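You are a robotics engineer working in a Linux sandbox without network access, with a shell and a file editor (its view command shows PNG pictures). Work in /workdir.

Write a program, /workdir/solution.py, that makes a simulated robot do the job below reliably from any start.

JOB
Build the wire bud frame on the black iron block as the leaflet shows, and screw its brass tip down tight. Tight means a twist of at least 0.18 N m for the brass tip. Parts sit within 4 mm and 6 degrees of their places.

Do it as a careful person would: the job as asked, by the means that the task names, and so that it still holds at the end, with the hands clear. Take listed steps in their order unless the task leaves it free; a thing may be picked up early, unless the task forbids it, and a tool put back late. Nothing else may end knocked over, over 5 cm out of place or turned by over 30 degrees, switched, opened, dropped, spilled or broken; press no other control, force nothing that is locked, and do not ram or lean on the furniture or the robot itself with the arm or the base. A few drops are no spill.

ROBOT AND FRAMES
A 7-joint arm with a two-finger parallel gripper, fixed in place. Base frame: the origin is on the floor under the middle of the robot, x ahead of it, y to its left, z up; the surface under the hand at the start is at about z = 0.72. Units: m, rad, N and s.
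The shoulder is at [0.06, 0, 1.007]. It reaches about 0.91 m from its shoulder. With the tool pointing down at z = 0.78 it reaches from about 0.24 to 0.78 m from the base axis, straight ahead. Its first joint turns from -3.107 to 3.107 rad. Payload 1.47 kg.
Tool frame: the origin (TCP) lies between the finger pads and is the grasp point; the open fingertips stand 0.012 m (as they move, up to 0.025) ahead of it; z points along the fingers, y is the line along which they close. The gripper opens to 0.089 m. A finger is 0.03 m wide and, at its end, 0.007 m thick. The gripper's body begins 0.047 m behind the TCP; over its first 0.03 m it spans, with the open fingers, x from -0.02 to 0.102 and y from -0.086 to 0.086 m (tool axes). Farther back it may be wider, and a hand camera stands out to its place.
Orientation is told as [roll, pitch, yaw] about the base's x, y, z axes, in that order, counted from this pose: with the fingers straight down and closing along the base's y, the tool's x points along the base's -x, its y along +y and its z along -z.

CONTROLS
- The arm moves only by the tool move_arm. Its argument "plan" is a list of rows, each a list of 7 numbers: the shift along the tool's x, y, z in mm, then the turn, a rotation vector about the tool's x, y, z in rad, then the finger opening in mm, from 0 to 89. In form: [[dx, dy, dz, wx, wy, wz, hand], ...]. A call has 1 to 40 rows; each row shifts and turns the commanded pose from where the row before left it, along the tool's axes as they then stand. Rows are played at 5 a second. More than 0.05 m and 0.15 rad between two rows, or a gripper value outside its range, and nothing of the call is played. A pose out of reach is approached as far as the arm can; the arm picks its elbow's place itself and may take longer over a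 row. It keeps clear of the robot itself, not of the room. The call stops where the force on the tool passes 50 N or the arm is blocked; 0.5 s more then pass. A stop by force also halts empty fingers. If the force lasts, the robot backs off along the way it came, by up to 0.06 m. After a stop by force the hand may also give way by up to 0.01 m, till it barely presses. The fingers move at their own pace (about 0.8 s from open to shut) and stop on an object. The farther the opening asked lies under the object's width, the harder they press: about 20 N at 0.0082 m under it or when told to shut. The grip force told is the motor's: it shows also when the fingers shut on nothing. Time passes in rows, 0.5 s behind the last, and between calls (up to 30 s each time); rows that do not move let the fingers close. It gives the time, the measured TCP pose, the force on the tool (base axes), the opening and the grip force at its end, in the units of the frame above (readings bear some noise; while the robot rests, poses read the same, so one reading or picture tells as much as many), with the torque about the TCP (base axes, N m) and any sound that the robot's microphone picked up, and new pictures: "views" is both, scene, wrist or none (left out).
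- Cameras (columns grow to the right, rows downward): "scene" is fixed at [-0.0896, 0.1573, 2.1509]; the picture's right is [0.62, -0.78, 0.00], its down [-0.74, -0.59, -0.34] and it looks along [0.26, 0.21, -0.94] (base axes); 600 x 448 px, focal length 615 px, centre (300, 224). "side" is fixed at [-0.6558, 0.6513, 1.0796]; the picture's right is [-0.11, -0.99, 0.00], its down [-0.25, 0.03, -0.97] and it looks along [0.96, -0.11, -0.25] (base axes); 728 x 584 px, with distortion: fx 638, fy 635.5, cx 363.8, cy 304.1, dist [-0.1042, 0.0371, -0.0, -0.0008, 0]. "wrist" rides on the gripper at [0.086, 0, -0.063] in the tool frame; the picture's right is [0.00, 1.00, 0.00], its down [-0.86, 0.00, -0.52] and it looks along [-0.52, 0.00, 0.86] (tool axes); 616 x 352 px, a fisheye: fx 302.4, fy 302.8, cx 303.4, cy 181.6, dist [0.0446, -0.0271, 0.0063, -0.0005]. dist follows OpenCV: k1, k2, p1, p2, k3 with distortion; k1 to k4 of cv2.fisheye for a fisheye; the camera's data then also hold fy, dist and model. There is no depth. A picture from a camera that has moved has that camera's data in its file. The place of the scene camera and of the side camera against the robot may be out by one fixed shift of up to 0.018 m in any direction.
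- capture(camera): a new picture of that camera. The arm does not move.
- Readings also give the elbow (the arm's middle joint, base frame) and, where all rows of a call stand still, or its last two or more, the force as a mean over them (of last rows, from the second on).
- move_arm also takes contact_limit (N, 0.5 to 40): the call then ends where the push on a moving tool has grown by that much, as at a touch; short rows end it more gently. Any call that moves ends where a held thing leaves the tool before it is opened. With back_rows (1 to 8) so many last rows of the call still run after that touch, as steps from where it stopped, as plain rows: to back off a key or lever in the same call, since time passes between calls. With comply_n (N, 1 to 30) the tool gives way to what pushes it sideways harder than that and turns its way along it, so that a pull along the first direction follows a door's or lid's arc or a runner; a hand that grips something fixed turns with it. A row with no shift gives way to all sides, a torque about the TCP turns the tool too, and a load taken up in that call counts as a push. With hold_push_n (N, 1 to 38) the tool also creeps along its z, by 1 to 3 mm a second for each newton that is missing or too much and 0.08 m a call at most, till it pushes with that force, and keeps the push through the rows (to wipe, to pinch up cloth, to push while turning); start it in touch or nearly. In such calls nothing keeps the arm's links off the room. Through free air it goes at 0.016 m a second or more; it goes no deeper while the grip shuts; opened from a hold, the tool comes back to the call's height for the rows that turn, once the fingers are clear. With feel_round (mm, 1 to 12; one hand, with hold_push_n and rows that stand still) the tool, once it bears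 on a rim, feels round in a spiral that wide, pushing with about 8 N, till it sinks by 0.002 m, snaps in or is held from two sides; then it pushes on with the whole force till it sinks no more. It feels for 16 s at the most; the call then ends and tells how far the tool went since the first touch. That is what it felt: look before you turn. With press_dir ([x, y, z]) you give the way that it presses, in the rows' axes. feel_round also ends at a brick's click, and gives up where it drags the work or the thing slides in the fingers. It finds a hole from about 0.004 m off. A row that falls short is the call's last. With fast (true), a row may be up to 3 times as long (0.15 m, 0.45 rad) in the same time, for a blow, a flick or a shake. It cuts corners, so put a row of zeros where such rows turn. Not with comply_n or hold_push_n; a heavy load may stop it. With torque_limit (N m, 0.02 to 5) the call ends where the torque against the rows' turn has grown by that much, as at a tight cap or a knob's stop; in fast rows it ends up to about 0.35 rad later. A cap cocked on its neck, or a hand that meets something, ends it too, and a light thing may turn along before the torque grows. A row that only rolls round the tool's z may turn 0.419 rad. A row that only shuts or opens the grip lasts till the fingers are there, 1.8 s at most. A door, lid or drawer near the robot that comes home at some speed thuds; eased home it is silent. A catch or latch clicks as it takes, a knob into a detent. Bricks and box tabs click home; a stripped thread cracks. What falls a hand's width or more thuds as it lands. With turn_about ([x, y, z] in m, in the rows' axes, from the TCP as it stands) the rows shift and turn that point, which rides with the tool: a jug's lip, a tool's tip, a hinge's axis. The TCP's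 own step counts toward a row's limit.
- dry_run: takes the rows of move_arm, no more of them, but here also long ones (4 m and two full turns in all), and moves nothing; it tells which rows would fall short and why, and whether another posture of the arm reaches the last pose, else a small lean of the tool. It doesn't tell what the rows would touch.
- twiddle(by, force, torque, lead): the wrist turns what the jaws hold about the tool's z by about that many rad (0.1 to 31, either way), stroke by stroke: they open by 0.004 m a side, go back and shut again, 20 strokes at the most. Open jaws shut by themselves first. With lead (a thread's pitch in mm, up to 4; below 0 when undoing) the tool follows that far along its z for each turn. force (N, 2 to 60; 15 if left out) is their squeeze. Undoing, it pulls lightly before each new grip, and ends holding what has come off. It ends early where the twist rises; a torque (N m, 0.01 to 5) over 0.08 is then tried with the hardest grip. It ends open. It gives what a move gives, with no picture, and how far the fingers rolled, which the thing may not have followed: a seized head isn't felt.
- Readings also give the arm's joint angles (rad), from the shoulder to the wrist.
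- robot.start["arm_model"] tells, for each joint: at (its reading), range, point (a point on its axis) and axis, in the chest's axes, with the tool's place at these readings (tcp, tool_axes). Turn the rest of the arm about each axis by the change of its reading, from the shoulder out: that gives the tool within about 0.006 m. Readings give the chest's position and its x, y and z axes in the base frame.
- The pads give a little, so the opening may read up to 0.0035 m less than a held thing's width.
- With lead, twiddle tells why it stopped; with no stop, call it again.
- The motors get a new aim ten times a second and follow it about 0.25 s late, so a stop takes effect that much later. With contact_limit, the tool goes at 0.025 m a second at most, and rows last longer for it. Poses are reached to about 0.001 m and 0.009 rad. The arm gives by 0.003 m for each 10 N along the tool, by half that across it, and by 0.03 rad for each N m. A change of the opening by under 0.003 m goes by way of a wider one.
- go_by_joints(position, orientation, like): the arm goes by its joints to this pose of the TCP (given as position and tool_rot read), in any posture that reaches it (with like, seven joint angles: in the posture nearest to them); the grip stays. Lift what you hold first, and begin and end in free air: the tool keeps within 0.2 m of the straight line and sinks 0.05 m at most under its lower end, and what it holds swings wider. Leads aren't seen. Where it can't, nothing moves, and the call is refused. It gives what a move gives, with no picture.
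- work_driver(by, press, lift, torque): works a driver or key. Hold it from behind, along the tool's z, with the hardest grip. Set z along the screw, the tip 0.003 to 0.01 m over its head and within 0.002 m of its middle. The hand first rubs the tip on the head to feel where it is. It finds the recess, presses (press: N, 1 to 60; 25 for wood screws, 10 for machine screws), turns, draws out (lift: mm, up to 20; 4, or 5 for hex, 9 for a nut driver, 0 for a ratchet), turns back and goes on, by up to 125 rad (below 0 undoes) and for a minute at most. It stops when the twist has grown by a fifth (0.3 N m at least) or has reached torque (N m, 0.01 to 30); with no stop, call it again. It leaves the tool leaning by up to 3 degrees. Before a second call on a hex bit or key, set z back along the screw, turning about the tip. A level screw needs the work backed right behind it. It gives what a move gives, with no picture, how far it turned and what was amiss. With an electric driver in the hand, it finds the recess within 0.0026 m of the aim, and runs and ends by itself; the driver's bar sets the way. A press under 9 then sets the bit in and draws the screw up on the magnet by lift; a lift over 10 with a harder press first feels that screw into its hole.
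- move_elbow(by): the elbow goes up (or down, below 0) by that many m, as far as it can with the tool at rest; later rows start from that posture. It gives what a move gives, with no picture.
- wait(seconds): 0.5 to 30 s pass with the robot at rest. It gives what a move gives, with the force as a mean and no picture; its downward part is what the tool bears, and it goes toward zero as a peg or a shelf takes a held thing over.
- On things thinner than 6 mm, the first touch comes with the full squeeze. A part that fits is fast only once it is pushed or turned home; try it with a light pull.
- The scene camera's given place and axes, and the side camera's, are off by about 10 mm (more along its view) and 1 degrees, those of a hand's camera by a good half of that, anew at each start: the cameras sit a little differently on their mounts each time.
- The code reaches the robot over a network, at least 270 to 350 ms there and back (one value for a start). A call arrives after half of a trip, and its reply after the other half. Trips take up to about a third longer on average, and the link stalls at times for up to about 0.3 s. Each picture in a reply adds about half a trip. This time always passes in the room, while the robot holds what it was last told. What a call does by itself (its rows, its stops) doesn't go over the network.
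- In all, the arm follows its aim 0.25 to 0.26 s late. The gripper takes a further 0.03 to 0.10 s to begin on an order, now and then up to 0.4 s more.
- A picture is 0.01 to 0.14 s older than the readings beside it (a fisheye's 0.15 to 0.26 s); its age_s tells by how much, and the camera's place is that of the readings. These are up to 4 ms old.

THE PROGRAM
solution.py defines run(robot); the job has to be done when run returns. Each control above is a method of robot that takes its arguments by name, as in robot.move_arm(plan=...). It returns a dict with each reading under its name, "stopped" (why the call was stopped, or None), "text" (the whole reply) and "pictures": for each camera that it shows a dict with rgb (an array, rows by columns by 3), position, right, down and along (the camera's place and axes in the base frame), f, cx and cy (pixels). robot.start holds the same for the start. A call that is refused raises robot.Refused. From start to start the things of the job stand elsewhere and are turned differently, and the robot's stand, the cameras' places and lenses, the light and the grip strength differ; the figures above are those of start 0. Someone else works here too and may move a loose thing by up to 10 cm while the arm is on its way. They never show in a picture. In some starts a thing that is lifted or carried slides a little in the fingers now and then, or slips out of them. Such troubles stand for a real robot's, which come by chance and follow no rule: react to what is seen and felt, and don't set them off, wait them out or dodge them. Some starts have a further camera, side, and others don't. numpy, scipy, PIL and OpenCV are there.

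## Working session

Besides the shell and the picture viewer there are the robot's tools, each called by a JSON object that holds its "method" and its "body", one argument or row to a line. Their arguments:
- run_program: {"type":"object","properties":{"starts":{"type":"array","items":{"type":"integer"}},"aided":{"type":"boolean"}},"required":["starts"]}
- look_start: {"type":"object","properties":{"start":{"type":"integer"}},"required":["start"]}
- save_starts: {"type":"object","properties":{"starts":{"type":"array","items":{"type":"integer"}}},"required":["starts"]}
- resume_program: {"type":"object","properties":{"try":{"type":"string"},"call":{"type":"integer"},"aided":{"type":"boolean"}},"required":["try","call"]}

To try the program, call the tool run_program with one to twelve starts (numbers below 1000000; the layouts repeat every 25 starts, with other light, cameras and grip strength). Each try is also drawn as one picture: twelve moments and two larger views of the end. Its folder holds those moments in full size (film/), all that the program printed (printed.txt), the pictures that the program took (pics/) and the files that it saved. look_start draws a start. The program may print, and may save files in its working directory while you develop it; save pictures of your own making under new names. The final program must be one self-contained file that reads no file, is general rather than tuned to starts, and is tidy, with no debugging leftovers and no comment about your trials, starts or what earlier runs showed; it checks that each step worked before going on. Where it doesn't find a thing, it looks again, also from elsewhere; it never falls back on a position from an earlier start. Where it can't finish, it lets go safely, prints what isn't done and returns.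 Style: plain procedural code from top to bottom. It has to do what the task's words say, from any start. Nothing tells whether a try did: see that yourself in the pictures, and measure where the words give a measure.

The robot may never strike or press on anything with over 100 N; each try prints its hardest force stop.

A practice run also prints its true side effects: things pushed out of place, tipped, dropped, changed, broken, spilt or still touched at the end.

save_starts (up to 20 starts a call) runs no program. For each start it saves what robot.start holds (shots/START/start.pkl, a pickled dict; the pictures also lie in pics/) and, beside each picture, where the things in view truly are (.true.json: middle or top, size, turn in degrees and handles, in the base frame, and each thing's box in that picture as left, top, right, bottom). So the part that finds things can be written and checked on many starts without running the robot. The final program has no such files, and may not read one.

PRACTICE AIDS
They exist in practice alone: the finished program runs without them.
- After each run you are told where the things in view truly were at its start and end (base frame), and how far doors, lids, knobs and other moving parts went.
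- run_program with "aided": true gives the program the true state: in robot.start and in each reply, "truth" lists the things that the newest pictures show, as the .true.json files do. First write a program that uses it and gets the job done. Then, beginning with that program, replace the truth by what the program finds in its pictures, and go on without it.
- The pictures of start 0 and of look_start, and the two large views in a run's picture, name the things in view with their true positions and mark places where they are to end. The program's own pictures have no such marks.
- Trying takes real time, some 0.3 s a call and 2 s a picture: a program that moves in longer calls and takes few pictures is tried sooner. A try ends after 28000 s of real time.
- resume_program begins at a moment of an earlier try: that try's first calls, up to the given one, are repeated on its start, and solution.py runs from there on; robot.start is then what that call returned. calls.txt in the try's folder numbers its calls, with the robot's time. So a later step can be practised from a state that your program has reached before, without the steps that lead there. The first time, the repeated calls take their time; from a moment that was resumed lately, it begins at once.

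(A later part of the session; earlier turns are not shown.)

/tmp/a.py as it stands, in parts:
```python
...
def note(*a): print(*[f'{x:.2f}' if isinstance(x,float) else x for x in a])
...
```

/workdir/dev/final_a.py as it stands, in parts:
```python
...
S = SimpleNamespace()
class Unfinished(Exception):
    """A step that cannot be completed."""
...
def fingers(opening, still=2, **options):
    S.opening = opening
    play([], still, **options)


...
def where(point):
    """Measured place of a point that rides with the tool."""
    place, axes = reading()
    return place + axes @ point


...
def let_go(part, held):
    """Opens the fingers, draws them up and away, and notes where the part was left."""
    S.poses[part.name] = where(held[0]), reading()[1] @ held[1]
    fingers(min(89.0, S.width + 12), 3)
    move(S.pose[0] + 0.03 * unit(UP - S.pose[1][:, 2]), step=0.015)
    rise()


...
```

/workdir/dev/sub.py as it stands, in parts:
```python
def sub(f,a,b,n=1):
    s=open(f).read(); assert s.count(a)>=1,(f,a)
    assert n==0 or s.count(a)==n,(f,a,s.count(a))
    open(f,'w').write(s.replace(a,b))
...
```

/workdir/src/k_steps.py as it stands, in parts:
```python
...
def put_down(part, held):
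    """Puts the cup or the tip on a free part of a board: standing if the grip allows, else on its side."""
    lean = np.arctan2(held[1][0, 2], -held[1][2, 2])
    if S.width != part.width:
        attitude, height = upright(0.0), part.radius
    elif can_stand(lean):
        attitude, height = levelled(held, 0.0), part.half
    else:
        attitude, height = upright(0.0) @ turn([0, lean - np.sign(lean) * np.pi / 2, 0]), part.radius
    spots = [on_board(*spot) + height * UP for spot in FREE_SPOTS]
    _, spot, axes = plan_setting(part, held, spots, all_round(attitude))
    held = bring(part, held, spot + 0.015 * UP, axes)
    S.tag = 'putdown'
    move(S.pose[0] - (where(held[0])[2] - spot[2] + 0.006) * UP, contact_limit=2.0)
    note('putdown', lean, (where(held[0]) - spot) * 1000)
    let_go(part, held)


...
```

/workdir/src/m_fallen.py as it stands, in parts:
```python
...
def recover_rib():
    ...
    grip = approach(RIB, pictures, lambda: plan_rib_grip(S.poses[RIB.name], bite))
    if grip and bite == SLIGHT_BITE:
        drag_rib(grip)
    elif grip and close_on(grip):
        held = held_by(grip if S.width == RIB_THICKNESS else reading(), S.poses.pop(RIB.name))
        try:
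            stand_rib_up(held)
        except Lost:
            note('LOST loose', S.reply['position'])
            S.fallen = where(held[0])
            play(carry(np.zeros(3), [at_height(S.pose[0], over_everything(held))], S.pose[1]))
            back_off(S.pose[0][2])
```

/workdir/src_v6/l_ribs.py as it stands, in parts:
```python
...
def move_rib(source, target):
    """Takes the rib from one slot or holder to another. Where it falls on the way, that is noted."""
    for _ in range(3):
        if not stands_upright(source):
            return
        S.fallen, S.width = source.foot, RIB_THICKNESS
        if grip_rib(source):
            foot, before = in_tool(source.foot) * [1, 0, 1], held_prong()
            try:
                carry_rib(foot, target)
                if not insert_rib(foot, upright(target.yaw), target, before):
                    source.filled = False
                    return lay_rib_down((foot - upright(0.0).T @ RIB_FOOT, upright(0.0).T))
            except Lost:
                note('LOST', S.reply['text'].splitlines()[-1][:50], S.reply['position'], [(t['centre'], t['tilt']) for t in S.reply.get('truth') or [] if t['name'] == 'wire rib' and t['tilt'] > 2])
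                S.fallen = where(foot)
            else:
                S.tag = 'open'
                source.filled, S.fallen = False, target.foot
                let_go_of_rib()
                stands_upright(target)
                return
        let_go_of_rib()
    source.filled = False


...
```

{"method": "run_program", "body": {
  "starts": [246,247,248,249,250,251,252,253,254,255,256,257]
}}

```text
start 246: the program ran to its end; ended at 1004 s after 367 calls; force stops 0; side effects: none; picture: runs/041_start246/film.png
truly, at the start (base frame, m): iron block middle [0.562, -0.07, 0.848], turned -90.0 degrees; wire rib middle [0.521, 0.056, 0.846], turned 0.0 degrees; wire rib middle [0.521, 0.098, 0.846], turned 0.0 degrees; wire rib middle [0.521, 0.14, 0.846], turned 0.0 degrees; wire rib middle [0.521, 0.182, 0.846], turned 0.0 degrees; wire rib middle [0.518, -0.226, 0.846], turned 1.0 degrees; wire rib middle [0.519, -0.268, 0.846], turned 1.0 degrees; wire rib middle [0.519, -0.31, 0.846], turned 1.0 degrees; wire rib middle [0.52, -0.352, 0.846], turned 1.0 degrees; woven wire band middle [0.529, 0.3, 0.74], turned -90.0 degrees; large twisted hoop middle [0.529, -0.468, 0.744], turned -89.0 degrees; small twisted hoop middle [0.529, 0.3, 0.744], turned -90.0 degrees; crown cup middle [0.425, -0.188, 0.736], turned -133.0 degrees; brass tip middle [0.395, -0.465, 0.738], turned -174.0 degrees; parts board middle [0.529, 0.21, 0.733], turned -90.0 degrees; long piece of binding wire middle [0.659, 0.045, 0.721]
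truly, at the end (base frame, m): iron block middle [0.562, -0.07, 0.848], turned -90.0 degrees; wire rib middle [0.617, -0.067, 0.843], turned 0.0 degrees; wire rib middle [0.601, -0.031, 0.843], turned 45.0 degrees; wire rib middle [0.562, -0.015, 0.843], turned 90.0 degrees; wire rib middle [0.524, -0.029, 0.843], turned 135.0 degrees; wire rib middle [0.6, -0.109, 0.843], turned -45.0 degrees; wire rib middle [0.564, -0.125, 0.843], turned -90.0 degrees; wire rib middle [0.523, -0.109, 0.843], turned -135.0 degrees; wire rib middle [0.507, -0.07, 0.843], turned -180.0 degrees; woven wire band middle [0.561, -0.07, 0.813], turned -95.0 degrees; large twisted hoop middle [0.562, -0.07, 0.871], turned -57.0 degrees; small twisted hoop middle [0.562, -0.069, 0.916], turned -128.0 degrees; crown cup middle [0.562, -0.07, 0.955], turned -107.0 degrees; brass tip middle [0.562, -0.07, 0.984], turned 127.0 degrees; leaflet middle [0.782, -0.05, 0.853], turned -90.0 degrees
truly, parts that move: straight wire end turns from 0 (shut) to 178 (open) degrees: -0 at the start, -0 to -0 on the way, -0 at the end
The frame is built and its tip is tight.

start 247: the program ran to its end; ended at 750 s after 248 calls; force stops 0; side effects: none; picture: runs/041_start247/film.png
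truly, at the start (base frame, m): iron block middle [0.572, 0.162, 0.848], turned -92.0 degrees; wire rib middle [0.522, 0.308, 0.846], turned -1.0 degrees; wire rib middle [0.523, 0.35, 0.846], turned -1.0 degrees; wire rib middle [0.524, 0.392, 0.846], turned -1.0 degrees; wire rib middle [0.525, 0.434, 0.846], turned -1.0 degrees; wire rib middle [0.508, 0.034, 0.846], turned 0.0 degrees; wire rib middle [0.508, -0.008, 0.846], turned 0.0 degrees; wire rib middle [0.509, -0.05, 0.846], turned 0.0 degrees; wire rib middle [0.509, -0.092, 0.846], turned 0.0 degrees; woven wire band middle [0.535, 0.551, 0.74], turned -91.0 degrees; large twisted hoop middle [0.517, -0.208, 0.744], turned -90.0 degrees; small twisted hoop middle [0.535, 0.551, 0.744], turned -91.0 degrees; crown cup middle [0.493, -0.383, 0.731], turned -77.0 degrees; brass tip middle [0.611, -0.015, 0.747], turned -164.0 degrees; parts board middle [0.533, 0.461, 0.733], turned -91.0 degrees
truly, at the end (base frame, m): iron block middle [0.572, 0.162, 0.848], turned -92.0 degrees; wire rib middle [0.612, 0.2, 0.843], turned 43.0 degrees; wire rib middle [0.573, 0.217, 0.843], turned 88.0 degrees; wire rib middle [0.534, 0.203, 0.843], turned 133.0 degrees; wire rib middle [0.517, 0.166, 0.843], turned 178.0 degrees; wire rib middle [0.627, 0.161, 0.843], turned -2.0 degrees; wire rib middle [0.609, 0.122, 0.843], turned -47.0 degrees; wire rib middle [0.57, 0.107, 0.843], turned -92.0 degrees; wire rib middle [0.532, 0.125, 0.843], turned -137.0 degrees; woven wire band middle [0.571, 0.162, 0.813], turned -90.0 degrees; large twisted hoop middle [0.571, 0.162, 0.871], turned -59.0 degrees; small twisted hoop middle [0.571, 0.162, 0.916], turned -105.0 degrees; crown cup middle [0.572, 0.162,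 0.955], turned -41.0 degrees; brass tip middle [0.572, 0.162, 0.984], turned -64.0 degrees; leaflet middle [0.8, 0.198, 0.853], turned -92.0 degrees
truly, parts that move: straight wire end tip turns from 0 (shut) to 178 (open) degrees: -0 at the start, -0 to -0 on the way, -0 at the end
The frame is built and its tip is tight.

start 248: the program ran to its end; ended at 898 s after 319 calls; force stops 0; side effects: none; picture: runs/041_start248/film.png
truly, at the start (base frame, m): iron block middle [0.34, 0.451, 0.848], turned -48.0 degrees; wire rib middle [0.204, 0.522, 0.846], turned 44.0 degrees; wire rib middle [0.175, 0.552, 0.846], turned 44.0 degrees; wire rib middle [0.145, 0.582, 0.846], turned 44.0 degrees; wire rib middle [0.116, 0.612, 0.846], turned 44.0 degrees; wire rib middle [0.416, 0.321, 0.846], turned 45.0 degrees; wire rib middle [0.446, 0.291, 0.846], turned 45.0 degrees; wire rib middle [0.476, 0.261, 0.846], turned 45.0 degrees; wire rib middle [0.505, 0.232, 0.846], turned 45.0 degrees; woven wire band middle [0.039, 0.702, 0.74], turned -46.0 degrees; large twisted hoop middle [0.593, 0.155, 0.744], turned -45.0 degrees; small twisted hoop middle [0.039, 0.702, 0.744], turned -46.0 degrees; crown cup middle [0.59, 0.322, 0.737], turned 135.0 degrees; brass tip middle [0.549, 0.028, 0.738], turned 124.0 degrees; parts board middle [0.537, 0.211, 0.733], turned -45.0 degrees; leaflet middle [0.469, 0.655, 0.853], turned -53.0 degrees
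truly, at the end (base frame, m): iron block middle [0.34, 0.451, 0.848], turned -48.0 degrees; wire rib middle [0.341, 0.506, 0.843], turned 87.0 degrees; wire rib middle [0.303, 0.492, 0.843], turned 132.0 degrees; wire rib middle [0.284, 0.452, 0.843], turned 177.0 degrees; wire rib middle [0.298, 0.415, 0.843], turned -138.0 degrees; wire rib middle [0.38, 0.489, 0.843], turned 42.0 degrees; wire rib middle [0.395, 0.449, 0.843], turned -3.0 degrees; wire rib middle [0.378, 0.412, 0.843], turned -48.0 degrees; wire rib middle [0.338, 0.396, 0.843], turned -94.0 degrees; woven wire band middle [0.341, 0.451, 0.813], turned -36.0 degrees; large twisted hoop middle [0.34, 0.453, 0.871], turned -15.0 degrees; small twisted hoop middle [0.339, 0.452, 0.916], turned -46.0 degrees; crown cup middle [0.34, 0.45, 0.955], turned 124.0 degrees; brass tip middle [0.34, 0.451, 0.984], turned 61.0 degrees; leaflet middle [0.469, 0.655, 0.853], turned -53.0 degrees
truly, parts that move: long hooked wire end middle turns from 0 (shut) to 178 (open) degrees: 0 at the start, 0 to 0 on the way, 0 at the end; straight wire end tip turns from 0 (shut) to 178 (open) degrees: -0 at the start, -0 to -0 on the way, -0 at the end
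The frame is built and its tip is tight.

start 249: the program ran to its end; ended at 845 s after 303 calls; force stops 0; side effects: none; picture: runs/041_start249/film.png
truly, at the start (base frame, m): iron block middle [0.669, -0.085, 0.848], turned -90.0 degrees; wire rib middle [0.619, 0.066, 0.846], turned 4.0 degrees; wire rib middle [0.616, 0.108, 0.846], turned 4.0 degrees; wire rib middle [0.613, 0.15, 0.846], turned 4.0 degrees; wire rib middle [0.611, 0.192, 0.846], turned 4.0 degrees; wire rib middle [0.627, -0.241, 0.846], turned -4.0 degrees; wire rib middle [0.624, -0.283, 0.846], turned -4.0 degrees; wire rib middle [0.621, -0.325, 0.846], turned -4.0 degrees; wire rib middle [0.618, -0.367, 0.846], turned -4.0 degrees; woven wire band middle [0.611, 0.31, 0.74], turned -86.0 degrees; large twisted hoop middle [0.618, -0.483, 0.744], turned -94.0 degrees; small twisted hoop middle [0.611, 0.31, 0.744], turned -86.0 degrees; crown cup middle [0.723, -0.222, 0.738], turned 90.0 degrees; brass tip middle [0.544, -0.351, 0.747], turned 179.0 degrees; parts board middle [0.617, 0.22, 0.733], turned -86.0 degrees
truly, at the end (base frame, m): iron block middle [0.668, -0.086, 0.848], turned -91.0 degrees; wire rib middle [0.724, -0.083, 0.843], turned -1.0 degrees; wire rib middle [0.708, -0.047, 0.843], turned 44.0 degrees; wire rib middle [0.669, -0.031, 0.843], turned 89.0 degrees; wire rib middle [0.632, -0.045, 0.843], turned 135.0 degrees; wire rib middle [0.707, -0.125, 0.843], turned -45.0 degrees; wire rib middle [0.667, -0.141, 0.843], turned -90.0 degrees; wire rib middle [0.628, -0.123, 0.843], turned -135.0 degrees; wire rib middle [0.614, -0.087, 0.843], turned 180.0 degrees; woven wire band middle [0.669, -0.084, 0.813], turned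 -98.0 degrees; large twisted hoop middle [0.67, -0.085, 0.871], turned -96.0 degrees; small twisted hoop middle [0.668, -0.086, 0.916], turned -89.0 degrees; crown cup middle [0.669, -0.085, 0.955], turned 51.0 degrees; brass tip middle [0.668, -0.086, 0.984], turned 62.0 degrees; leaflet middle [0.925, -0.026, 0.853], turned -84.0 degrees
truly, parts that move: straight wire end tip turns from 0 (shut) to 178 (open) degrees: -0 at the start, -0 to -0 on the way, -0 at the end
The frame is built and its tip is tight.

start 250: the program ran to its end; ended at 838 s after 295 calls; force stops 0; side effects: none; picture: runs/041_start250/film.png
truly, at the start (base frame, m): iron block middle [0.286, 0.505, 0.848], turned -48.0 degrees; wire rib middle [0.159, 0.568, 0.846], turned 44.0 degrees; wire rib middle [0.13, 0.598, 0.846], turned 44.0 degrees; wire rib middle [0.101, 0.629, 0.846], turned 44.0 degrees; wire rib middle [0.072, 0.659, 0.846], turned 44.0 degrees; wire rib middle [0.346, 0.391, 0.846], turned 45.0 degrees; wire rib middle [0.375, 0.362, 0.846], turned 45.0 degrees; wire rib middle [0.405, 0.332, 0.846], turned 45.0 degrees; wire rib middle [0.435, 0.302, 0.846], turned 45.0 degrees; woven wire band middle [-0.003, 0.749, 0.74], turned -46.0 degrees; large twisted hoop middle [0.523, 0.225, 0.744], turned -45.0 degrees; small twisted hoop middle [-0.003, 0.749, 0.744], turned -46.0 degrees; crown cup middle [0.666, 0.132, 0.731], turned 139.0 degrees; brass tip middle [0.415, 0.17, 0.742], turned -37.0 degrees; parts board middle [0.466, 0.282, 0.733], turned -45.0 degrees; wire S-hook middle [0.629, 0.36, 0.722], turned 120.0 degrees
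truly, at the end (base frame, m): iron block middle [0.286, 0.505, 0.848], turned -48.0 degrees; wire rib middle [0.289, 0.56, 0.843], turned 87.0 degrees; wire rib middle [0.249, 0.546, 0.843], turned 132.0 degrees; wire rib middle [0.231, 0.507, 0.843], turned 177.0 degrees; wire rib middle [0.243, 0.47, 0.843], turned -138.0 degrees; wire rib middle [0.327, 0.542, 0.843], turned 42.0 degrees; wire rib middle [0.341, 0.5, 0.843], turned -3.0 degrees; wire rib middle [0.323, 0.464, 0.843], turned -48.0 degrees; wire rib middle [0.285, 0.45, 0.843], turned -93.0 degrees; woven wire band middle [0.284, 0.505, 0.813], turned -45.0 degrees; large twisted hoop middle [0.286, 0.504, 0.871], turned -15.0 degrees; small twisted hoop middle [0.286, 0.504, 0.916], turned -61.0 degrees; crown cup middle [0.286, 0.506, 0.955], turned 144.0 degrees; brass tip middle [0.286, 0.505, 0.984], turned 105.0 degrees; leaflet middle [0.42, 0.733, 0.853], turned -37.0 degrees
The frame is built and its tip is tight.

start 251: the program ran to its end; ended at 881 s after 298 calls; force stops 0; side effects: none; picture: runs/041_start251/film.png
truly, at the start (base frame, m): iron block middle [0.463, 0.337, 0.848], turned -54.0 degrees; wire rib middle [0.348, 0.447, 0.846], turned 44.0 degrees; wire rib middle [0.319, 0.477, 0.846], turned 44.0 degrees; wire rib middle [0.29, 0.507, 0.846], turned 44.0 degrees; wire rib middle [0.261, 0.537, 0.846], turned 44.0 degrees; wire rib middle [0.57, 0.233, 0.846], turned 43.0 degrees; wire rib middle [0.599, 0.202, 0.846], turned 43.0 degrees; wire rib middle [0.627, 0.171, 0.846], turned 43.0 degrees; wire rib middle [0.656, 0.14, 0.846], turned 43.0 degrees; woven wire band middle [0.184, 0.627, 0.74], turned -46.0 degrees; large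 twisted hoop middle [0.741, 0.061, 0.744], turned -47.0 degrees; small twisted hoop middle [0.184, 0.627, 0.744], turned -46.0 degrees; crown cup middle [0.734, 0.068, 0.74], turned -47.0 degrees; brass tip middle [0.751, 0.338, 0.738], turned -162.0 degrees; long piece of binding wire middle [0.469, 0.533, 0.721]; parts board middle [0.687, 0.119, 0.733], turned -47.0 degrees
truly, at the end (base frame, m): iron block middle [0.463, 0.337, 0.848], turned -54.0 degrees; wire rib middle [0.473, 0.391, 0.843], turned 81.0 degrees; wire rib middle [0.431, 0.382, 0.843], turned 126.0 degrees; wire rib middle [0.409, 0.349, 0.843], turned 171.0 degrees; wire rib middle [0.418, 0.306, 0.843], turned -143.0 degrees; wire rib middle [0.507, 0.369, 0.843], turned 36.0 degrees; wire rib middle [0.517, 0.328, 0.843], turned -9.0 degrees; wire rib middle [0.494, 0.292, 0.843], turned -54.0 degrees; wire rib middle [0.455, 0.283, 0.843], turned -99.0 degrees; woven wire band middle [0.462, 0.337, 0.813], turned -77.0 degrees; large twisted hoop middle [0.463, 0.339, 0.871], turned -17.0 degrees; small twisted hoop middle [0.461, 0.338, 0.916], turned -48.0 degrees; crown cup middle [0.463, 0.338, 0.955], turned -63.0 degrees; brass tip middle [0.463, 0.337, 0.984], turned 51.0 degrees; leaflet middle [0.613, 0.593, 0.853], turned -50.0 degrees
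truly, parts that move: straight wire end tip turns from 0 (shut) to 178 (open) degrees: -0 at the start, -0 to -0 on the way, -0 at the end
The frame is built and its tip is tight.

start 252: the program ran to its end; ended at 824 s after 268 calls; force stops 0; side effects: none; picture: runs/041_start252/film.png
truly, at the start (base frame, m): iron block middle [0.661, -0.025, 0.848], turned -83.0 degrees; wire rib middle [0.625, 0.106, 0.846], turned 0.0 degrees; wire rib middle [0.625, 0.148, 0.846], turned 0.0 degrees; wire rib middle [0.625, 0.19, 0.846], turned 0.0 degrees; wire rib middle [0.625, 0.232, 0.846], turned 0.0 degrees; wire rib middle [0.615, -0.155, 0.846], turned 2.0 degrees; wire rib middle [0.617, -0.197, 0.846], turned 2.0 degrees; wire rib middle [0.618, -0.239, 0.846], turned 2.0 degrees; wire rib middle [0.62, -0.281, 0.846], turned 2.0 degrees; woven wire band middle [0.633, 0.349, 0.74], turned -90.0 degrees; large twisted hoop middle [0.632, -0.397, 0.744], turned -88.0 degrees; small twisted hoop middle [0.633, 0.349, 0.744], turned -90.0 degrees; crown cup middle [0.524, -0.596, 0.731], turned 3.0 degrees; brass tip middle [0.581, -0.525, 0.742], turned 103.0 degrees
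truly, at the end (base frame, m): iron block middle [0.661, -0.025, 0.848], turned -83.0 degrees; wire rib middle [0.716, -0.019, 0.843], turned 7.0 degrees; wire rib middle [0.696, 0.018, 0.843], turned 52.0 degrees; wire rib middle [0.656, 0.03, 0.843], turned 97.0 degrees; wire rib middle [0.62, 0.011, 0.843], turned 142.0 degrees; wire rib middle [0.704, -0.059, 0.843], turned -38.0 degrees; wire rib middle [0.667, -0.08, 0.843], turned -83.0 degrees; wire rib middle [0.628, -0.069, 0.843], turned -128.0 degrees; wire rib middle [0.607, -0.034, 0.843], turned -173.0 degrees; woven wire band middle [0.661, -0.025, 0.813], turned -96.0 degrees; large twisted hoop middle [0.661, -0.025, 0.871], turned -96.0 degrees; small twisted hoop middle [0.661, -0.025, 0.916], turned -122.0 degrees; crown cup middle [0.661, -0.024, 0.955], turned 11.0 degrees; brass tip middle [0.661, -0.025, 0.984], turned -21.0 degrees; leaflet middle [0.9, 0.0, 0.853], turned -86.0 degrees
truly, parts that move: straight wire end turns from 0 (shut) to 178 (open) degrees: -0 at the start, -0 to -0 on the way, -0 at the end; straight wire end tip turns from 0 (shut) to 178 (open) degrees: -0 at the start, -0 to -0 on the way, -0 at the end
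The frame is built and its tip is tight.

start 253: the program ran to its end; ended at 855 s after 304 calls; force stops 0; side effects: none; picture: runs/041_start253/film.png
truly, at the start (base frame, m): iron block middle [0.298, 0.452, 0.848], turned -138.0 degrees; wire rib middle [0.23, 0.587, 0.846], turned 45.0 degrees; wire rib middle [0.2, 0.616, 0.846], turned 45.0 degrees; wire rib middle [0.171, 0.646, 0.846], turned 45.0 degrees; wire rib middle [0.141, 0.676, 0.846], turned 45.0 degrees; wire rib middle [0.41, 0.385, 0.846], turned 45.0 degrees; wire rib middle [0.44, 0.355, 0.846], turned 45.0 degrees; wire rib middle [0.469, 0.325, 0.846], turned 45.0 degrees; wire rib middle [0.499, 0.295, 0.846], turned 45.0 degrees; woven wire band middle [0.064, 0.765, 0.74], turned -45.0 degrees; large twisted hoop middle [0.587, 0.218, 0.744], turned -45.0 degrees; small twisted hoop middle [0.064, 0.765, 0.744], turned -45.0 degrees; crown cup middle [0.507, 0.455, 0.738], turned 151.0 degrees; brass tip middle [0.763, 0.152, 0.738], turned 43.0 degrees; parts board middle [0.53, 0.275, 0.733], turned -45.0 degrees; wire S-hook middle [0.651, 0.424, 0.722], turned 70.0 degrees
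truly, at the end (base frame, m): iron block middle [0.298, 0.452, 0.848], turned -138.0 degrees; wire rib middle [0.302, 0.506, 0.843], turned 87.0 degrees; wire rib middle [0.262, 0.493, 0.843], turned 132.0 degrees; wire rib middle [0.244, 0.458, 0.843], turned 177.0 degrees; wire rib middle [0.258, 0.414, 0.843], turned -138.0 degrees; wire rib middle [0.34, 0.488, 0.843], turned 42.0 degrees; wire rib middle [0.353, 0.448, 0.843], turned -3.0 degrees; wire rib middle [0.335, 0.411, 0.843], turned -48.0 degrees; wire rib middle [0.297, 0.397, 0.843], turned -93.0 degrees; woven wire band middle [0.299, 0.451, 0.813], turned -79.0 degrees; large twisted hoop middle [0.298, 0.452, 0.871], turned -16.0 degrees; small twisted hoop middle [0.297, 0.453, 0.916], turned -48.0 degrees; crown cup middle [0.297, 0.452, 0.955], turned 153.0 degrees; brass tip middle [0.298, 0.452, 0.984], turned -36.0 degrees
The frame is built and its tip is tight.

start 254: the program ran to its end; ended at 806 s after 273 calls; force stops 0; side effects: none; picture: runs/041_start254/film.png
truly, at the start (base frame, m): iron block middle [0.594, 0.02, 0.848], turned -90.0 degrees; wire rib middle [0.551, 0.169, 0.846], turned -2.0 degrees; wire rib middle [0.553, 0.211, 0.846], turned -2.0 degrees; wire rib middle [0.554, 0.253, 0.846], turned -2.0 degrees; wire rib middle [0.556, 0.295, 0.846], turned -2.0 degrees; wire rib middle [0.563, -0.11, 0.846], turned -1.0 degrees; wire rib middle [0.563, -0.152, 0.846], turned -1.0 degrees; wire rib middle [0.562, -0.194, 0.846], turned -1.0 degrees; wire rib middle [0.561, -0.236, 0.846], turned -1.0 degrees; woven wire band middle [0.568, 0.412, 0.74], turned -92.0 degrees; large twisted hoop middle [0.567, -0.352, 0.744], turned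 -91.0 degrees; small twisted hoop middle [0.568, 0.412, 0.744], turned -92.0 degrees; crown cup middle [0.58, -0.528, 0.731], turned -71.0 degrees; brass tip middle [0.46, -0.533, 0.738], turned 49.0 degrees; parts board middle [0.568, -0.272, 0.733], turned -91.0 degrees
truly, at the end (base frame, m): iron block middle [0.594, 0.02, 0.848], turned -90.0 degrees; wire rib middle [0.634, 0.058, 0.843], turned 45.0 degrees; wire rib middle [0.595, 0.075, 0.843], turned 90.0 degrees; wire rib middle [0.557, 0.061, 0.843], turned 135.0 degrees; wire rib middle [0.539, 0.023, 0.843], turned -180.0 degrees; wire rib middle [0.649, 0.02, 0.843], turned 0.0 degrees; wire rib middle [0.633, -0.019, 0.843], turned -45.0 degrees; wire rib middle [0.595, -0.035, 0.843], turned -90.0 degrees; wire rib middle [0.557, -0.02, 0.843], turned -135.0 degrees; woven wire band middle [0.595, 0.02, 0.813], turned -113.0 degrees; large twisted hoop middle [0.596, 0.022, 0.871], turned -59.0 degrees; small twisted hoop middle [0.594, 0.019, 0.916], turned -93.0 degrees; crown cup middle [0.594, 0.021, 0.955], turned -42.0 degrees; brass tip middle [0.594, 0.02, 0.984], turned -55.0 degrees; leaflet middle [0.855, 0.056, 0.853], turned -92.0 degrees
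truly, parts that move: straight wire end tip turns from 0 (shut) to 178 (open) degrees: -0 at the start, -0 to -0 on the way, -0 at the end
The frame is built and its tip is tight.

start 255: the program ran to its end; ended at 792 s after 261 calls; force stops 0; side effects: none; picture: runs/041_start255/film.png
truly, at the start (base frame, m): iron block middle [0.632, 0.023, 0.848], turned -1.0 degrees; wire rib middle [0.668, 0.157, 0.846], turned 3.0 degrees; wire rib middle [0.665, 0.199, 0.846], turned 3.0 degrees; wire rib middle [0.663, 0.241, 0.846], turned 3.0 degrees; wire rib middle [0.66, 0.283, 0.846], turned 3.0 degrees; wire rib middle [0.665, -0.115, 0.846], turned 1.0 degrees; wire rib middle [0.666, -0.157, 0.846], turned 1.0 degrees; wire rib middle [0.666, -0.199, 0.846], turned 1.0 degrees; wire rib middle [0.667, -0.241, 0.846], turned 1.0 degrees; woven wire band middle [0.661, 0.401, 0.74], turned -87.0 degrees; large twisted hoop middle [0.676, -0.358, 0.744], turned -89.0 degrees; small twisted hoop middle [0.661, 0.401, 0.744], turned -87.0 degrees; crown cup middle [0.769, -0.118, 0.74], turned 49.0 degrees; brass tip middle [0.59, -0.134, 0.747], turned 97.0 degrees
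truly, at the end (base frame, m): iron block middle [0.632, 0.023, 0.848], turned -1.0 degrees; wire rib middle [0.672, 0.061, 0.843], turned 44.0 degrees; wire rib middle [0.632, 0.078, 0.843], turned 89.0 degrees; wire rib middle [0.595, 0.064, 0.843], turned 133.0 degrees; wire rib middle [0.577, 0.023, 0.843], turned 179.0 degrees; wire rib middle [0.687, 0.022, 0.843], turned -1.0 degrees; wire rib middle [0.67, -0.017, 0.843], turned -46.0 degrees; wire rib middle [0.631, -0.032, 0.843], turned -91.0 degrees; wire rib middle [0.594, -0.016, 0.843], turned -136.0 degrees; woven wire band middle [0.631, 0.023, 0.813], turned -112.0 degrees; large twisted hoop middle [0.632, 0.023, 0.871], turned -60.0 degrees; small twisted hoop middle [0.632, 0.024, 0.916], turned -128.0 degrees; crown cup middle [0.632, 0.023, 0.955], turned 63.0 degrees; brass tip middle [0.632, 0.023, 0.984], turned -20.0 degrees
truly, parts that move: straight wire end tip turns from 0 (shut) to 178 (open) degrees: -0 at the start, -0 to -0 on the way, -0 at the end
The frame is built and its tip is tight.

start 256: the program ran to its end; ended at 909 s after 291 calls; force stops 0; side effects: none; picture: runs/041_start256/film.png
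truly, at the start (base frame, m): iron block middle [0.518, 0.4, 0.848], turned -32.0 degrees; wire rib middle [0.395, 0.477, 0.846], turned 47.0 degrees; wire rib middle [0.365, 0.506, 0.846], turned 47.0 degrees; wire rib middle [0.334, 0.535, 0.846], turned 47.0 degrees; wire rib middle [0.303, 0.564, 0.846], turned 47.0 degrees; wire rib middle [0.596, 0.258, 0.846], turned 46.0 degrees; wire rib middle [0.626, 0.229, 0.846], turned 46.0 degrees; wire rib middle [0.656, 0.2, 0.846], turned 46.0 degrees; wire rib middle [0.686, 0.17, 0.846], turned 46.0 degrees; woven wire band middle [0.223, 0.65, 0.74], turned -43.0 degrees; large twisted hoop middle [0.775, 0.095, 0.744], turned -44.0 degrees; small twisted hoop middle [0.223, 0.65, 0.744], turned -43.0 degrees; crown cup middle [0.464, 0.26, 0.731], turned 168.0 degrees; brass tip middle [0.731, 0.315, 0.733], turned 139.0 degrees; parts board middle [0.289, 0.588, 0.733], turned -43.0 degrees; long piece of binding wire middle [0.505, 0.568, 0.721]
truly, at the end (base frame, m): iron block middle [0.518, 0.4, 0.848], turned -32.0 degrees; wire rib middle [0.547, 0.446, 0.843], turned 58.0 degrees; wire rib middle [0.505, 0.454, 0.843], turned 103.0 degrees; wire rib middle [0.47, 0.428, 0.843], turned 148.0 degrees; wire rib middle [0.463, 0.39, 0.843], turned -167.0 degrees; wire rib middle [0.572, 0.412, 0.843], turned 13.0 degrees; wire rib middle [0.564, 0.37, 0.843], turned -32.0 degrees; wire rib middle [0.528, 0.346, 0.843], turned -77.0 degrees; wire rib middle [0.489, 0.353, 0.843], turned -122.0 degrees; woven wire band middle [0.517, 0.4, 0.813], turned -46.0 degrees; large twisted hoop middle [0.517, 0.4, 0.871], turned -39.0 degrees; small twisted hoop middle [0.517, 0.399, 0.916], turned -24.0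 degrees; crown cup middle [0.517, 0.4, 0.955], turned -143.0 degrees; brass tip middle [0.518, 0.4, 0.984], turned 92.0 degrees; leaflet middle [0.668, 0.629, 0.853], turned -50.0 degrees
truly, parts that move: straight wire end tip turns from 0 (shut) to 178 (open) degrees: -0 at the start, -0 to -0 on the way, -0 at the end
The frame is built and its tip is tight.

start 257: the program ran to its end; ended at 828 s after 277 calls; force stops 0; side effects: none; picture: runs/041_start257/film.png
truly, at the start (base frame, m): iron block middle [0.656, -0.031, 0.848], turned -96.0 degrees; wire rib middle [0.621, 0.106, 0.846], turned 0.0 degrees; wire rib middle [0.621, 0.148, 0.846], turned 0.0 degrees; wire rib middle [0.621, 0.19, 0.846], turned 0.0 degrees; wire rib middle [0.621, 0.232, 0.846], turned 0.0 degrees; wire rib middle [0.621, -0.168, 0.846], turned 0.0 degrees; wire rib middle [0.621, -0.21, 0.846], turned 0.0 degrees; wire rib middle [0.621, -0.252, 0.846], turned 0.0 degrees; wire rib middle [0.621, -0.294, 0.846], turned 0.0 degrees; woven wire band middle [0.629, 0.35, 0.74], turned -90.0 degrees; large twisted hoop middle [0.629, -0.41, 0.744], turned -90.0 degrees; small twisted hoop middle [0.629, 0.35, 0.744], turned -90.0 degrees; crown cup middle [0.599, -0.588, 0.731], turned 56.0 degrees; brass tip middle [0.591, -0.513, 0.747], turned 5.0 degrees; parts board middle [0.629, -0.33, 0.733], turned -90.0 degrees
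truly, at the end (base frame, m): iron block middle [0.656, -0.031, 0.848], turned -96.0 degrees; wire rib middle [0.699, 0.004, 0.843], turned 39.0 degrees; wire rib middle [0.662, 0.024, 0.843], turned 84.0 degrees; wire rib middle [0.624, 0.014, 0.843], turned 129.0 degrees; wire rib middle [0.602, -0.025, 0.843], turned 175.0 degrees; wire rib middle [0.711, -0.036, 0.843], turned -6.0 degrees; wire rib middle [0.691, -0.073, 0.843], turned -51.0 degrees; wire rib middle [0.652, -0.085, 0.843], turned -96.0 degrees; wire rib middle [0.615, -0.067, 0.843], turned -141.0 degrees; woven wire band middle [0.657, -0.03, 0.813], turned -109.0 degrees; large twisted hoop middle [0.656, -0.03, 0.871], turned -64.0 degrees; small twisted hoop middle [0.656, -0.029, 0.916], turned -134.0 degrees; crown cup middle [0.656, -0.031, 0.955], turned 76.0 degrees; brass tip middle [0.656, -0.031, 0.984], turned 88.0 degrees; leaflet middle [0.87, 0.012, 0.853], turned -91.0 degrees
truly, parts that move: straight wire end tip turns from 0 (shut) to 178 (open) degrees: -0 at the start, -0 to -0 on the way, -0 at the end
The frame is built and its tip is tight.
```

```bash
cd /workdir && ls runs/041_start246 && head -c 900 runs/041_start246/calls.txt && echo ... && grep -h -i "twiddle" runs/041_start24[67]/calls.txt | cut -c1-300; grep -c "" runs/041_*/calls.txt | tr '\n' ' '; cut -d' ' -f2- runs/041_*/calls.txt | sed 's/[-0-9.]\+//g' | cut -c1-140 | sort | uniq -c | sort -rn | head -12
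```

```text
calls.txt
film
film.png
pics
printed.txt
solution.py
1 1.3 s move_arm
2 5.2 s go_by_joints
3 6.9 s move_arm
4 10.0 s move_arm
5 13.6 s move_arm
6 18.8 s move_arm
7 22.5 s move_arm
8 25.9 s move_arm
9 29.4 s move_arm
10 33.1 s move_arm
11 38.9 s move_arm
12 47.1 s move_arm
13 48.9 s move_arm
14 50.4 s move_arm
15 52.2 s move_arm
16 58.1 s move_arm
17 59.3 s move_arm
18 62.2 s move_arm
19 63.7 s move_arm
20 65.3 s move_arm
21 66.6 s move_arm
22 69.0 s move_arm
23 70.5 s move_arm
24 72.2 s move_arm
25 73.8 s move_arm
26 76.5 s move_arm
27 78.3 s move_arm
28 80.0 s move_arm
29 82.0 s move_arm
30 88.3 s move_arm
31 89.6 s move_arm
32 92.3 s move_arm
33 93.8 s move_arm
34 95.5 s move_arm
35 97.9 s move_arm
36 99.6 s move_arm
37 101.3 s move_arm
38 103.0 s move_arm
39 105.8 s move_arm
40 107.1 s move_arm
41 108.6 s move_arm
42 110.9 s move_arm
43 117.2 s move_arm
44 118.4 s move_arm
45 121.3 s move_arm
46 122.7 s move_arm
47 124.4 s move_arm
48 1...
360 922.4 s twiddle
361 989.5 s twiddle
241 666.6 s twiddle
242 735.1 s twiddle
runs/041_start246/calls.txt:367 runs/041_start247/calls.txt:248 runs/041_start248/calls.txt:319 runs/041_start249/calls.txt:303 runs/041_start250/calls.txt:295 runs/041_start251/calls.txt:298 runs/041_start252/calls.txt:268 runs/041_start253/calls.txt:304 runs/041_start254/calls.txt:273 runs/041_start255/calls.txt:261 runs/041_start256/calls.txt:291 runs/041_start257/calls.txt:277    3350  s move_arm
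    118  s move_elbow
     24  s twiddle
     12  s go_by_joints
```

View /workdir/runs/041_start246/film.png

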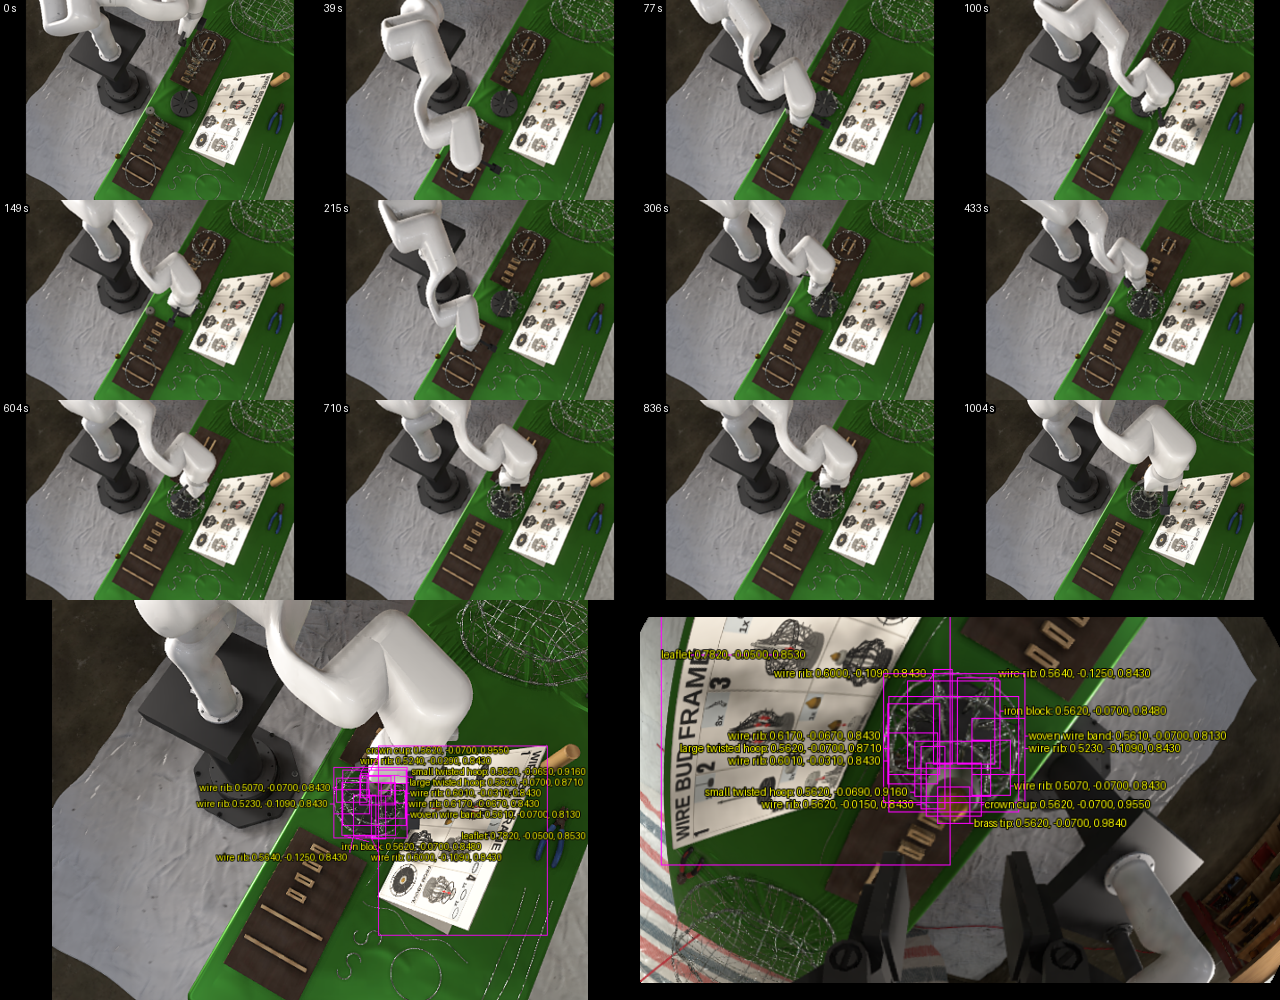

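```bash
cd /workdir && cat > /tmp/e.py <<'EOF'
exec(open('dev/sub.py').read())
sub('src/k_steps.py', """            let_go(part, held)
    raise Unfinished(f"the {part.name} is not in its place")""", """            print(f"The {part.name} slipped out of the fingers.")
            let_go(part, held)
    raise Unfinished(f"the {part.name} is not in its place")""")
sub('src/l_ribs.py', """                S.fallen = where(foot)
""", """                print("A rib slipped out of the fingers.")
                S.fallen = where(foot)
""")
sub('src/m_fallen.py', """            note('LOST loose', S.reply['position'])
""", """            note('LOST loose', S.reply['position'])
            print("The fallen rib slipped out of the fingers.")
""")
EOF
python3 /tmp/e.py && ./mk.sh src/z_run.py && cat dev/xb.py dev/x16.py dev/x17.py; rm -rf runs/03[0-9]_*/pics runs/040_*/pics; du -sh runs
```

```text
def T(name):
    return next((t for t in S.reply.get('truth') or [] if t['name']==name),None)
def tn(tag,*names):
    S.tag=tag
    note(tag,np.array(S.reply['position'])*1000,'gap',gap(),'F',np.array(S.reply['wrist_force']),S.reply['stopped'],*[(np.round((np.array(T(n)["centre"])-at_height(S.block,0))*1000,1).tolist(),T(n)['tilt']) if T(n) else None for n in names])
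def begin(robot):
    S.robot, S.reply, S.opening, S.mount, S.poses = robot, robot.start, 89.0, np.zeros(6), {}
    S.balance = np.ones(3); S.pose = reading(); S.boards, S.missed = {}, []
    shape_parts(); survey()

def find_small_parts():
    for part in (CUP, TIP):
        if part.name not in S.poses:
            find_part(part)
_carry_rib=carry_rib
X=SimpleNamespace(n=0)
def carry_rib(foot, stand):
    if sum(t.filled for t in S.slots+S.holders)<8: return _carry_rib(foot,stand)
    X.n+=1
    if X.n not in X.drops: return _carry_rib(foot,stand)
    beside = stand.foot + stand.depth * UP + 0.025 * heading(stand.yaw)
    high = S.block[2] + RIB_HEIGHT + 0.011
    S.tag = 'lift'
    poses = line(S.pose, (S.pose[0] + 0.024 * UP, S.pose[1]), 0.008)
    poses += carry(foot, [at_height(where(foot), high)], S.pose[1], poses[-1])
    poses += arc(poses[-1], holding(foot, at_height(beside, high), upright(stand.yaw)))
    poses += carry(foot, [beside + 0.040 * UP], upright(stand.yaw), poses[-1], 0.64)
    poses = [step for pair in zip([S.pose, *poses], poses) for step in line(*pair, 0.0495, 0.149)]
    k=int(X.rng.integers(7,11))
    trail=[S.pose]+poses[:k+2]
    plan = [[*(a[1].T @ (b[0] - a[0]) / MM), *turn_of(a[1].T @ b[1]), 0.0 if i<k else 10.0] for i,(a, b) in enumerate(zip(trail, trail[1:]))]
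    S.reply=S.robot.move_arm(plan=np.array(plan,float).tolist(),views='none'); S.pose=reading(); S.opening=10.0
    play([],3,views='wrist')
    note('DROP',X.n,k,len(poses))
    raise Lost
_recover=recover_rib
def recover_rib():
    if S.reply['time_s']>2500: raise Unfinished('time')
    _recover()
def run(robot):
    X.rng=np.random.default_rng(int(robot.start['pictures']['wrist']['rgb'].sum()))
    X.drops={int(X.rng.integers(1,5)),int(X.rng.integers(5,9))}
    try:
        begin(robot); set_ribs(); print('done')
    except Unfinished as t:
        note('UNFINISHED',t); print(t)

def side_view(target, yaw, tilt=0.35, distance=0.38):
    place, axes = viewpoint(target, distance, yaw, 0.55)
    place, axes = swung((place, axes), target, heading(yaw + np.pi / 2) * tilt)
    sight = axes @ np.array([-np.sin(0.55), 0, np.cos(0.55)])
    place = place - sight * max(0.0, clear_height() - place[2]) / max(-sight[2], 0.3)
    return within_reach(place, axes)

def make_leaner(h):
    assert stands_upright(h) and grip_rib(h)
    foot = in_tool(h.foot)
    away = h.side * heading(h.yaw + np.pi / 2)
    move(S.pose[0] + 0.0195 * UP, step=0.005)
    move(S.pose[0] + 0.006 * away + X.rng.uniform(-0.006, 0.006) * heading(h.yaw), step=0.005)
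    play(line(S.pose, swung(S.pose, where(foot), np.cross(UP, away) * 0.09), 0.005), still=2)
    axes = turn(np.cross(UP, away) * 0.165) @ turn(UP * h.yaw)
    guess = where(foot) - MM * UP - axes @ RIB_FOOT, axes
    fingers(14.0, 4); rise(); h.filled = False; S.fallen = h.foot; S.opening = 10.0
    fall = at_height(S.fallen + 0.06 * heading(table_yaw()), table_height() + 0.03)
    S.tag = 'std'
    P = [look_from(viewpoint(fall, 0.36, yaw, 0.55, clear_height())) for yaw in bearing(fall) + np.array([2.0, 0.7, -0.7, -2.0])]
    target = at_height(h.foot, table_height() + 0.12)
    S.tag = 'side'
    P += [look_from(side_view(target, table_yaw() + yaw)) for yaw in (-2.3, -1.9, -1.5, -1.1, -0.7, 0.7, 1.1, 1.5, 1.9, 2.3)]
    score, pose = fit_rib(P[4:], rough_rib(P[4:], guess)[1])
    note('LEANER', score, pose[0] * 1000, pose[1][:, 1], (pose[0] - guess[0]) * 1000, [(t['centre'], t['tilt']) for t in S.reply.get('truth') or [] if t['name'] == 'wire rib' and t['tilt'] > 2])
    S.truepose = pose; S.tag = 'truepose'; play([], 1)
    for bite, stands in ((FIRM_BITE, None), (FIRM_BITE, [])):
        plan_rib_grip(pose, bite, stands)

X = SimpleNamespace()
def find_small_parts(): pass
def run(robot):
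    X.rng = np.random.default_rng(int(robot.start['pictures']['wrist']['rgb'].sum()))
    begin(robot)
    for _ in range(int(X.rng.integers(0, 5))): move_next_rib()
    make_leaner(next(h for h in S.holders if h.filled))
2.6G	runs
```

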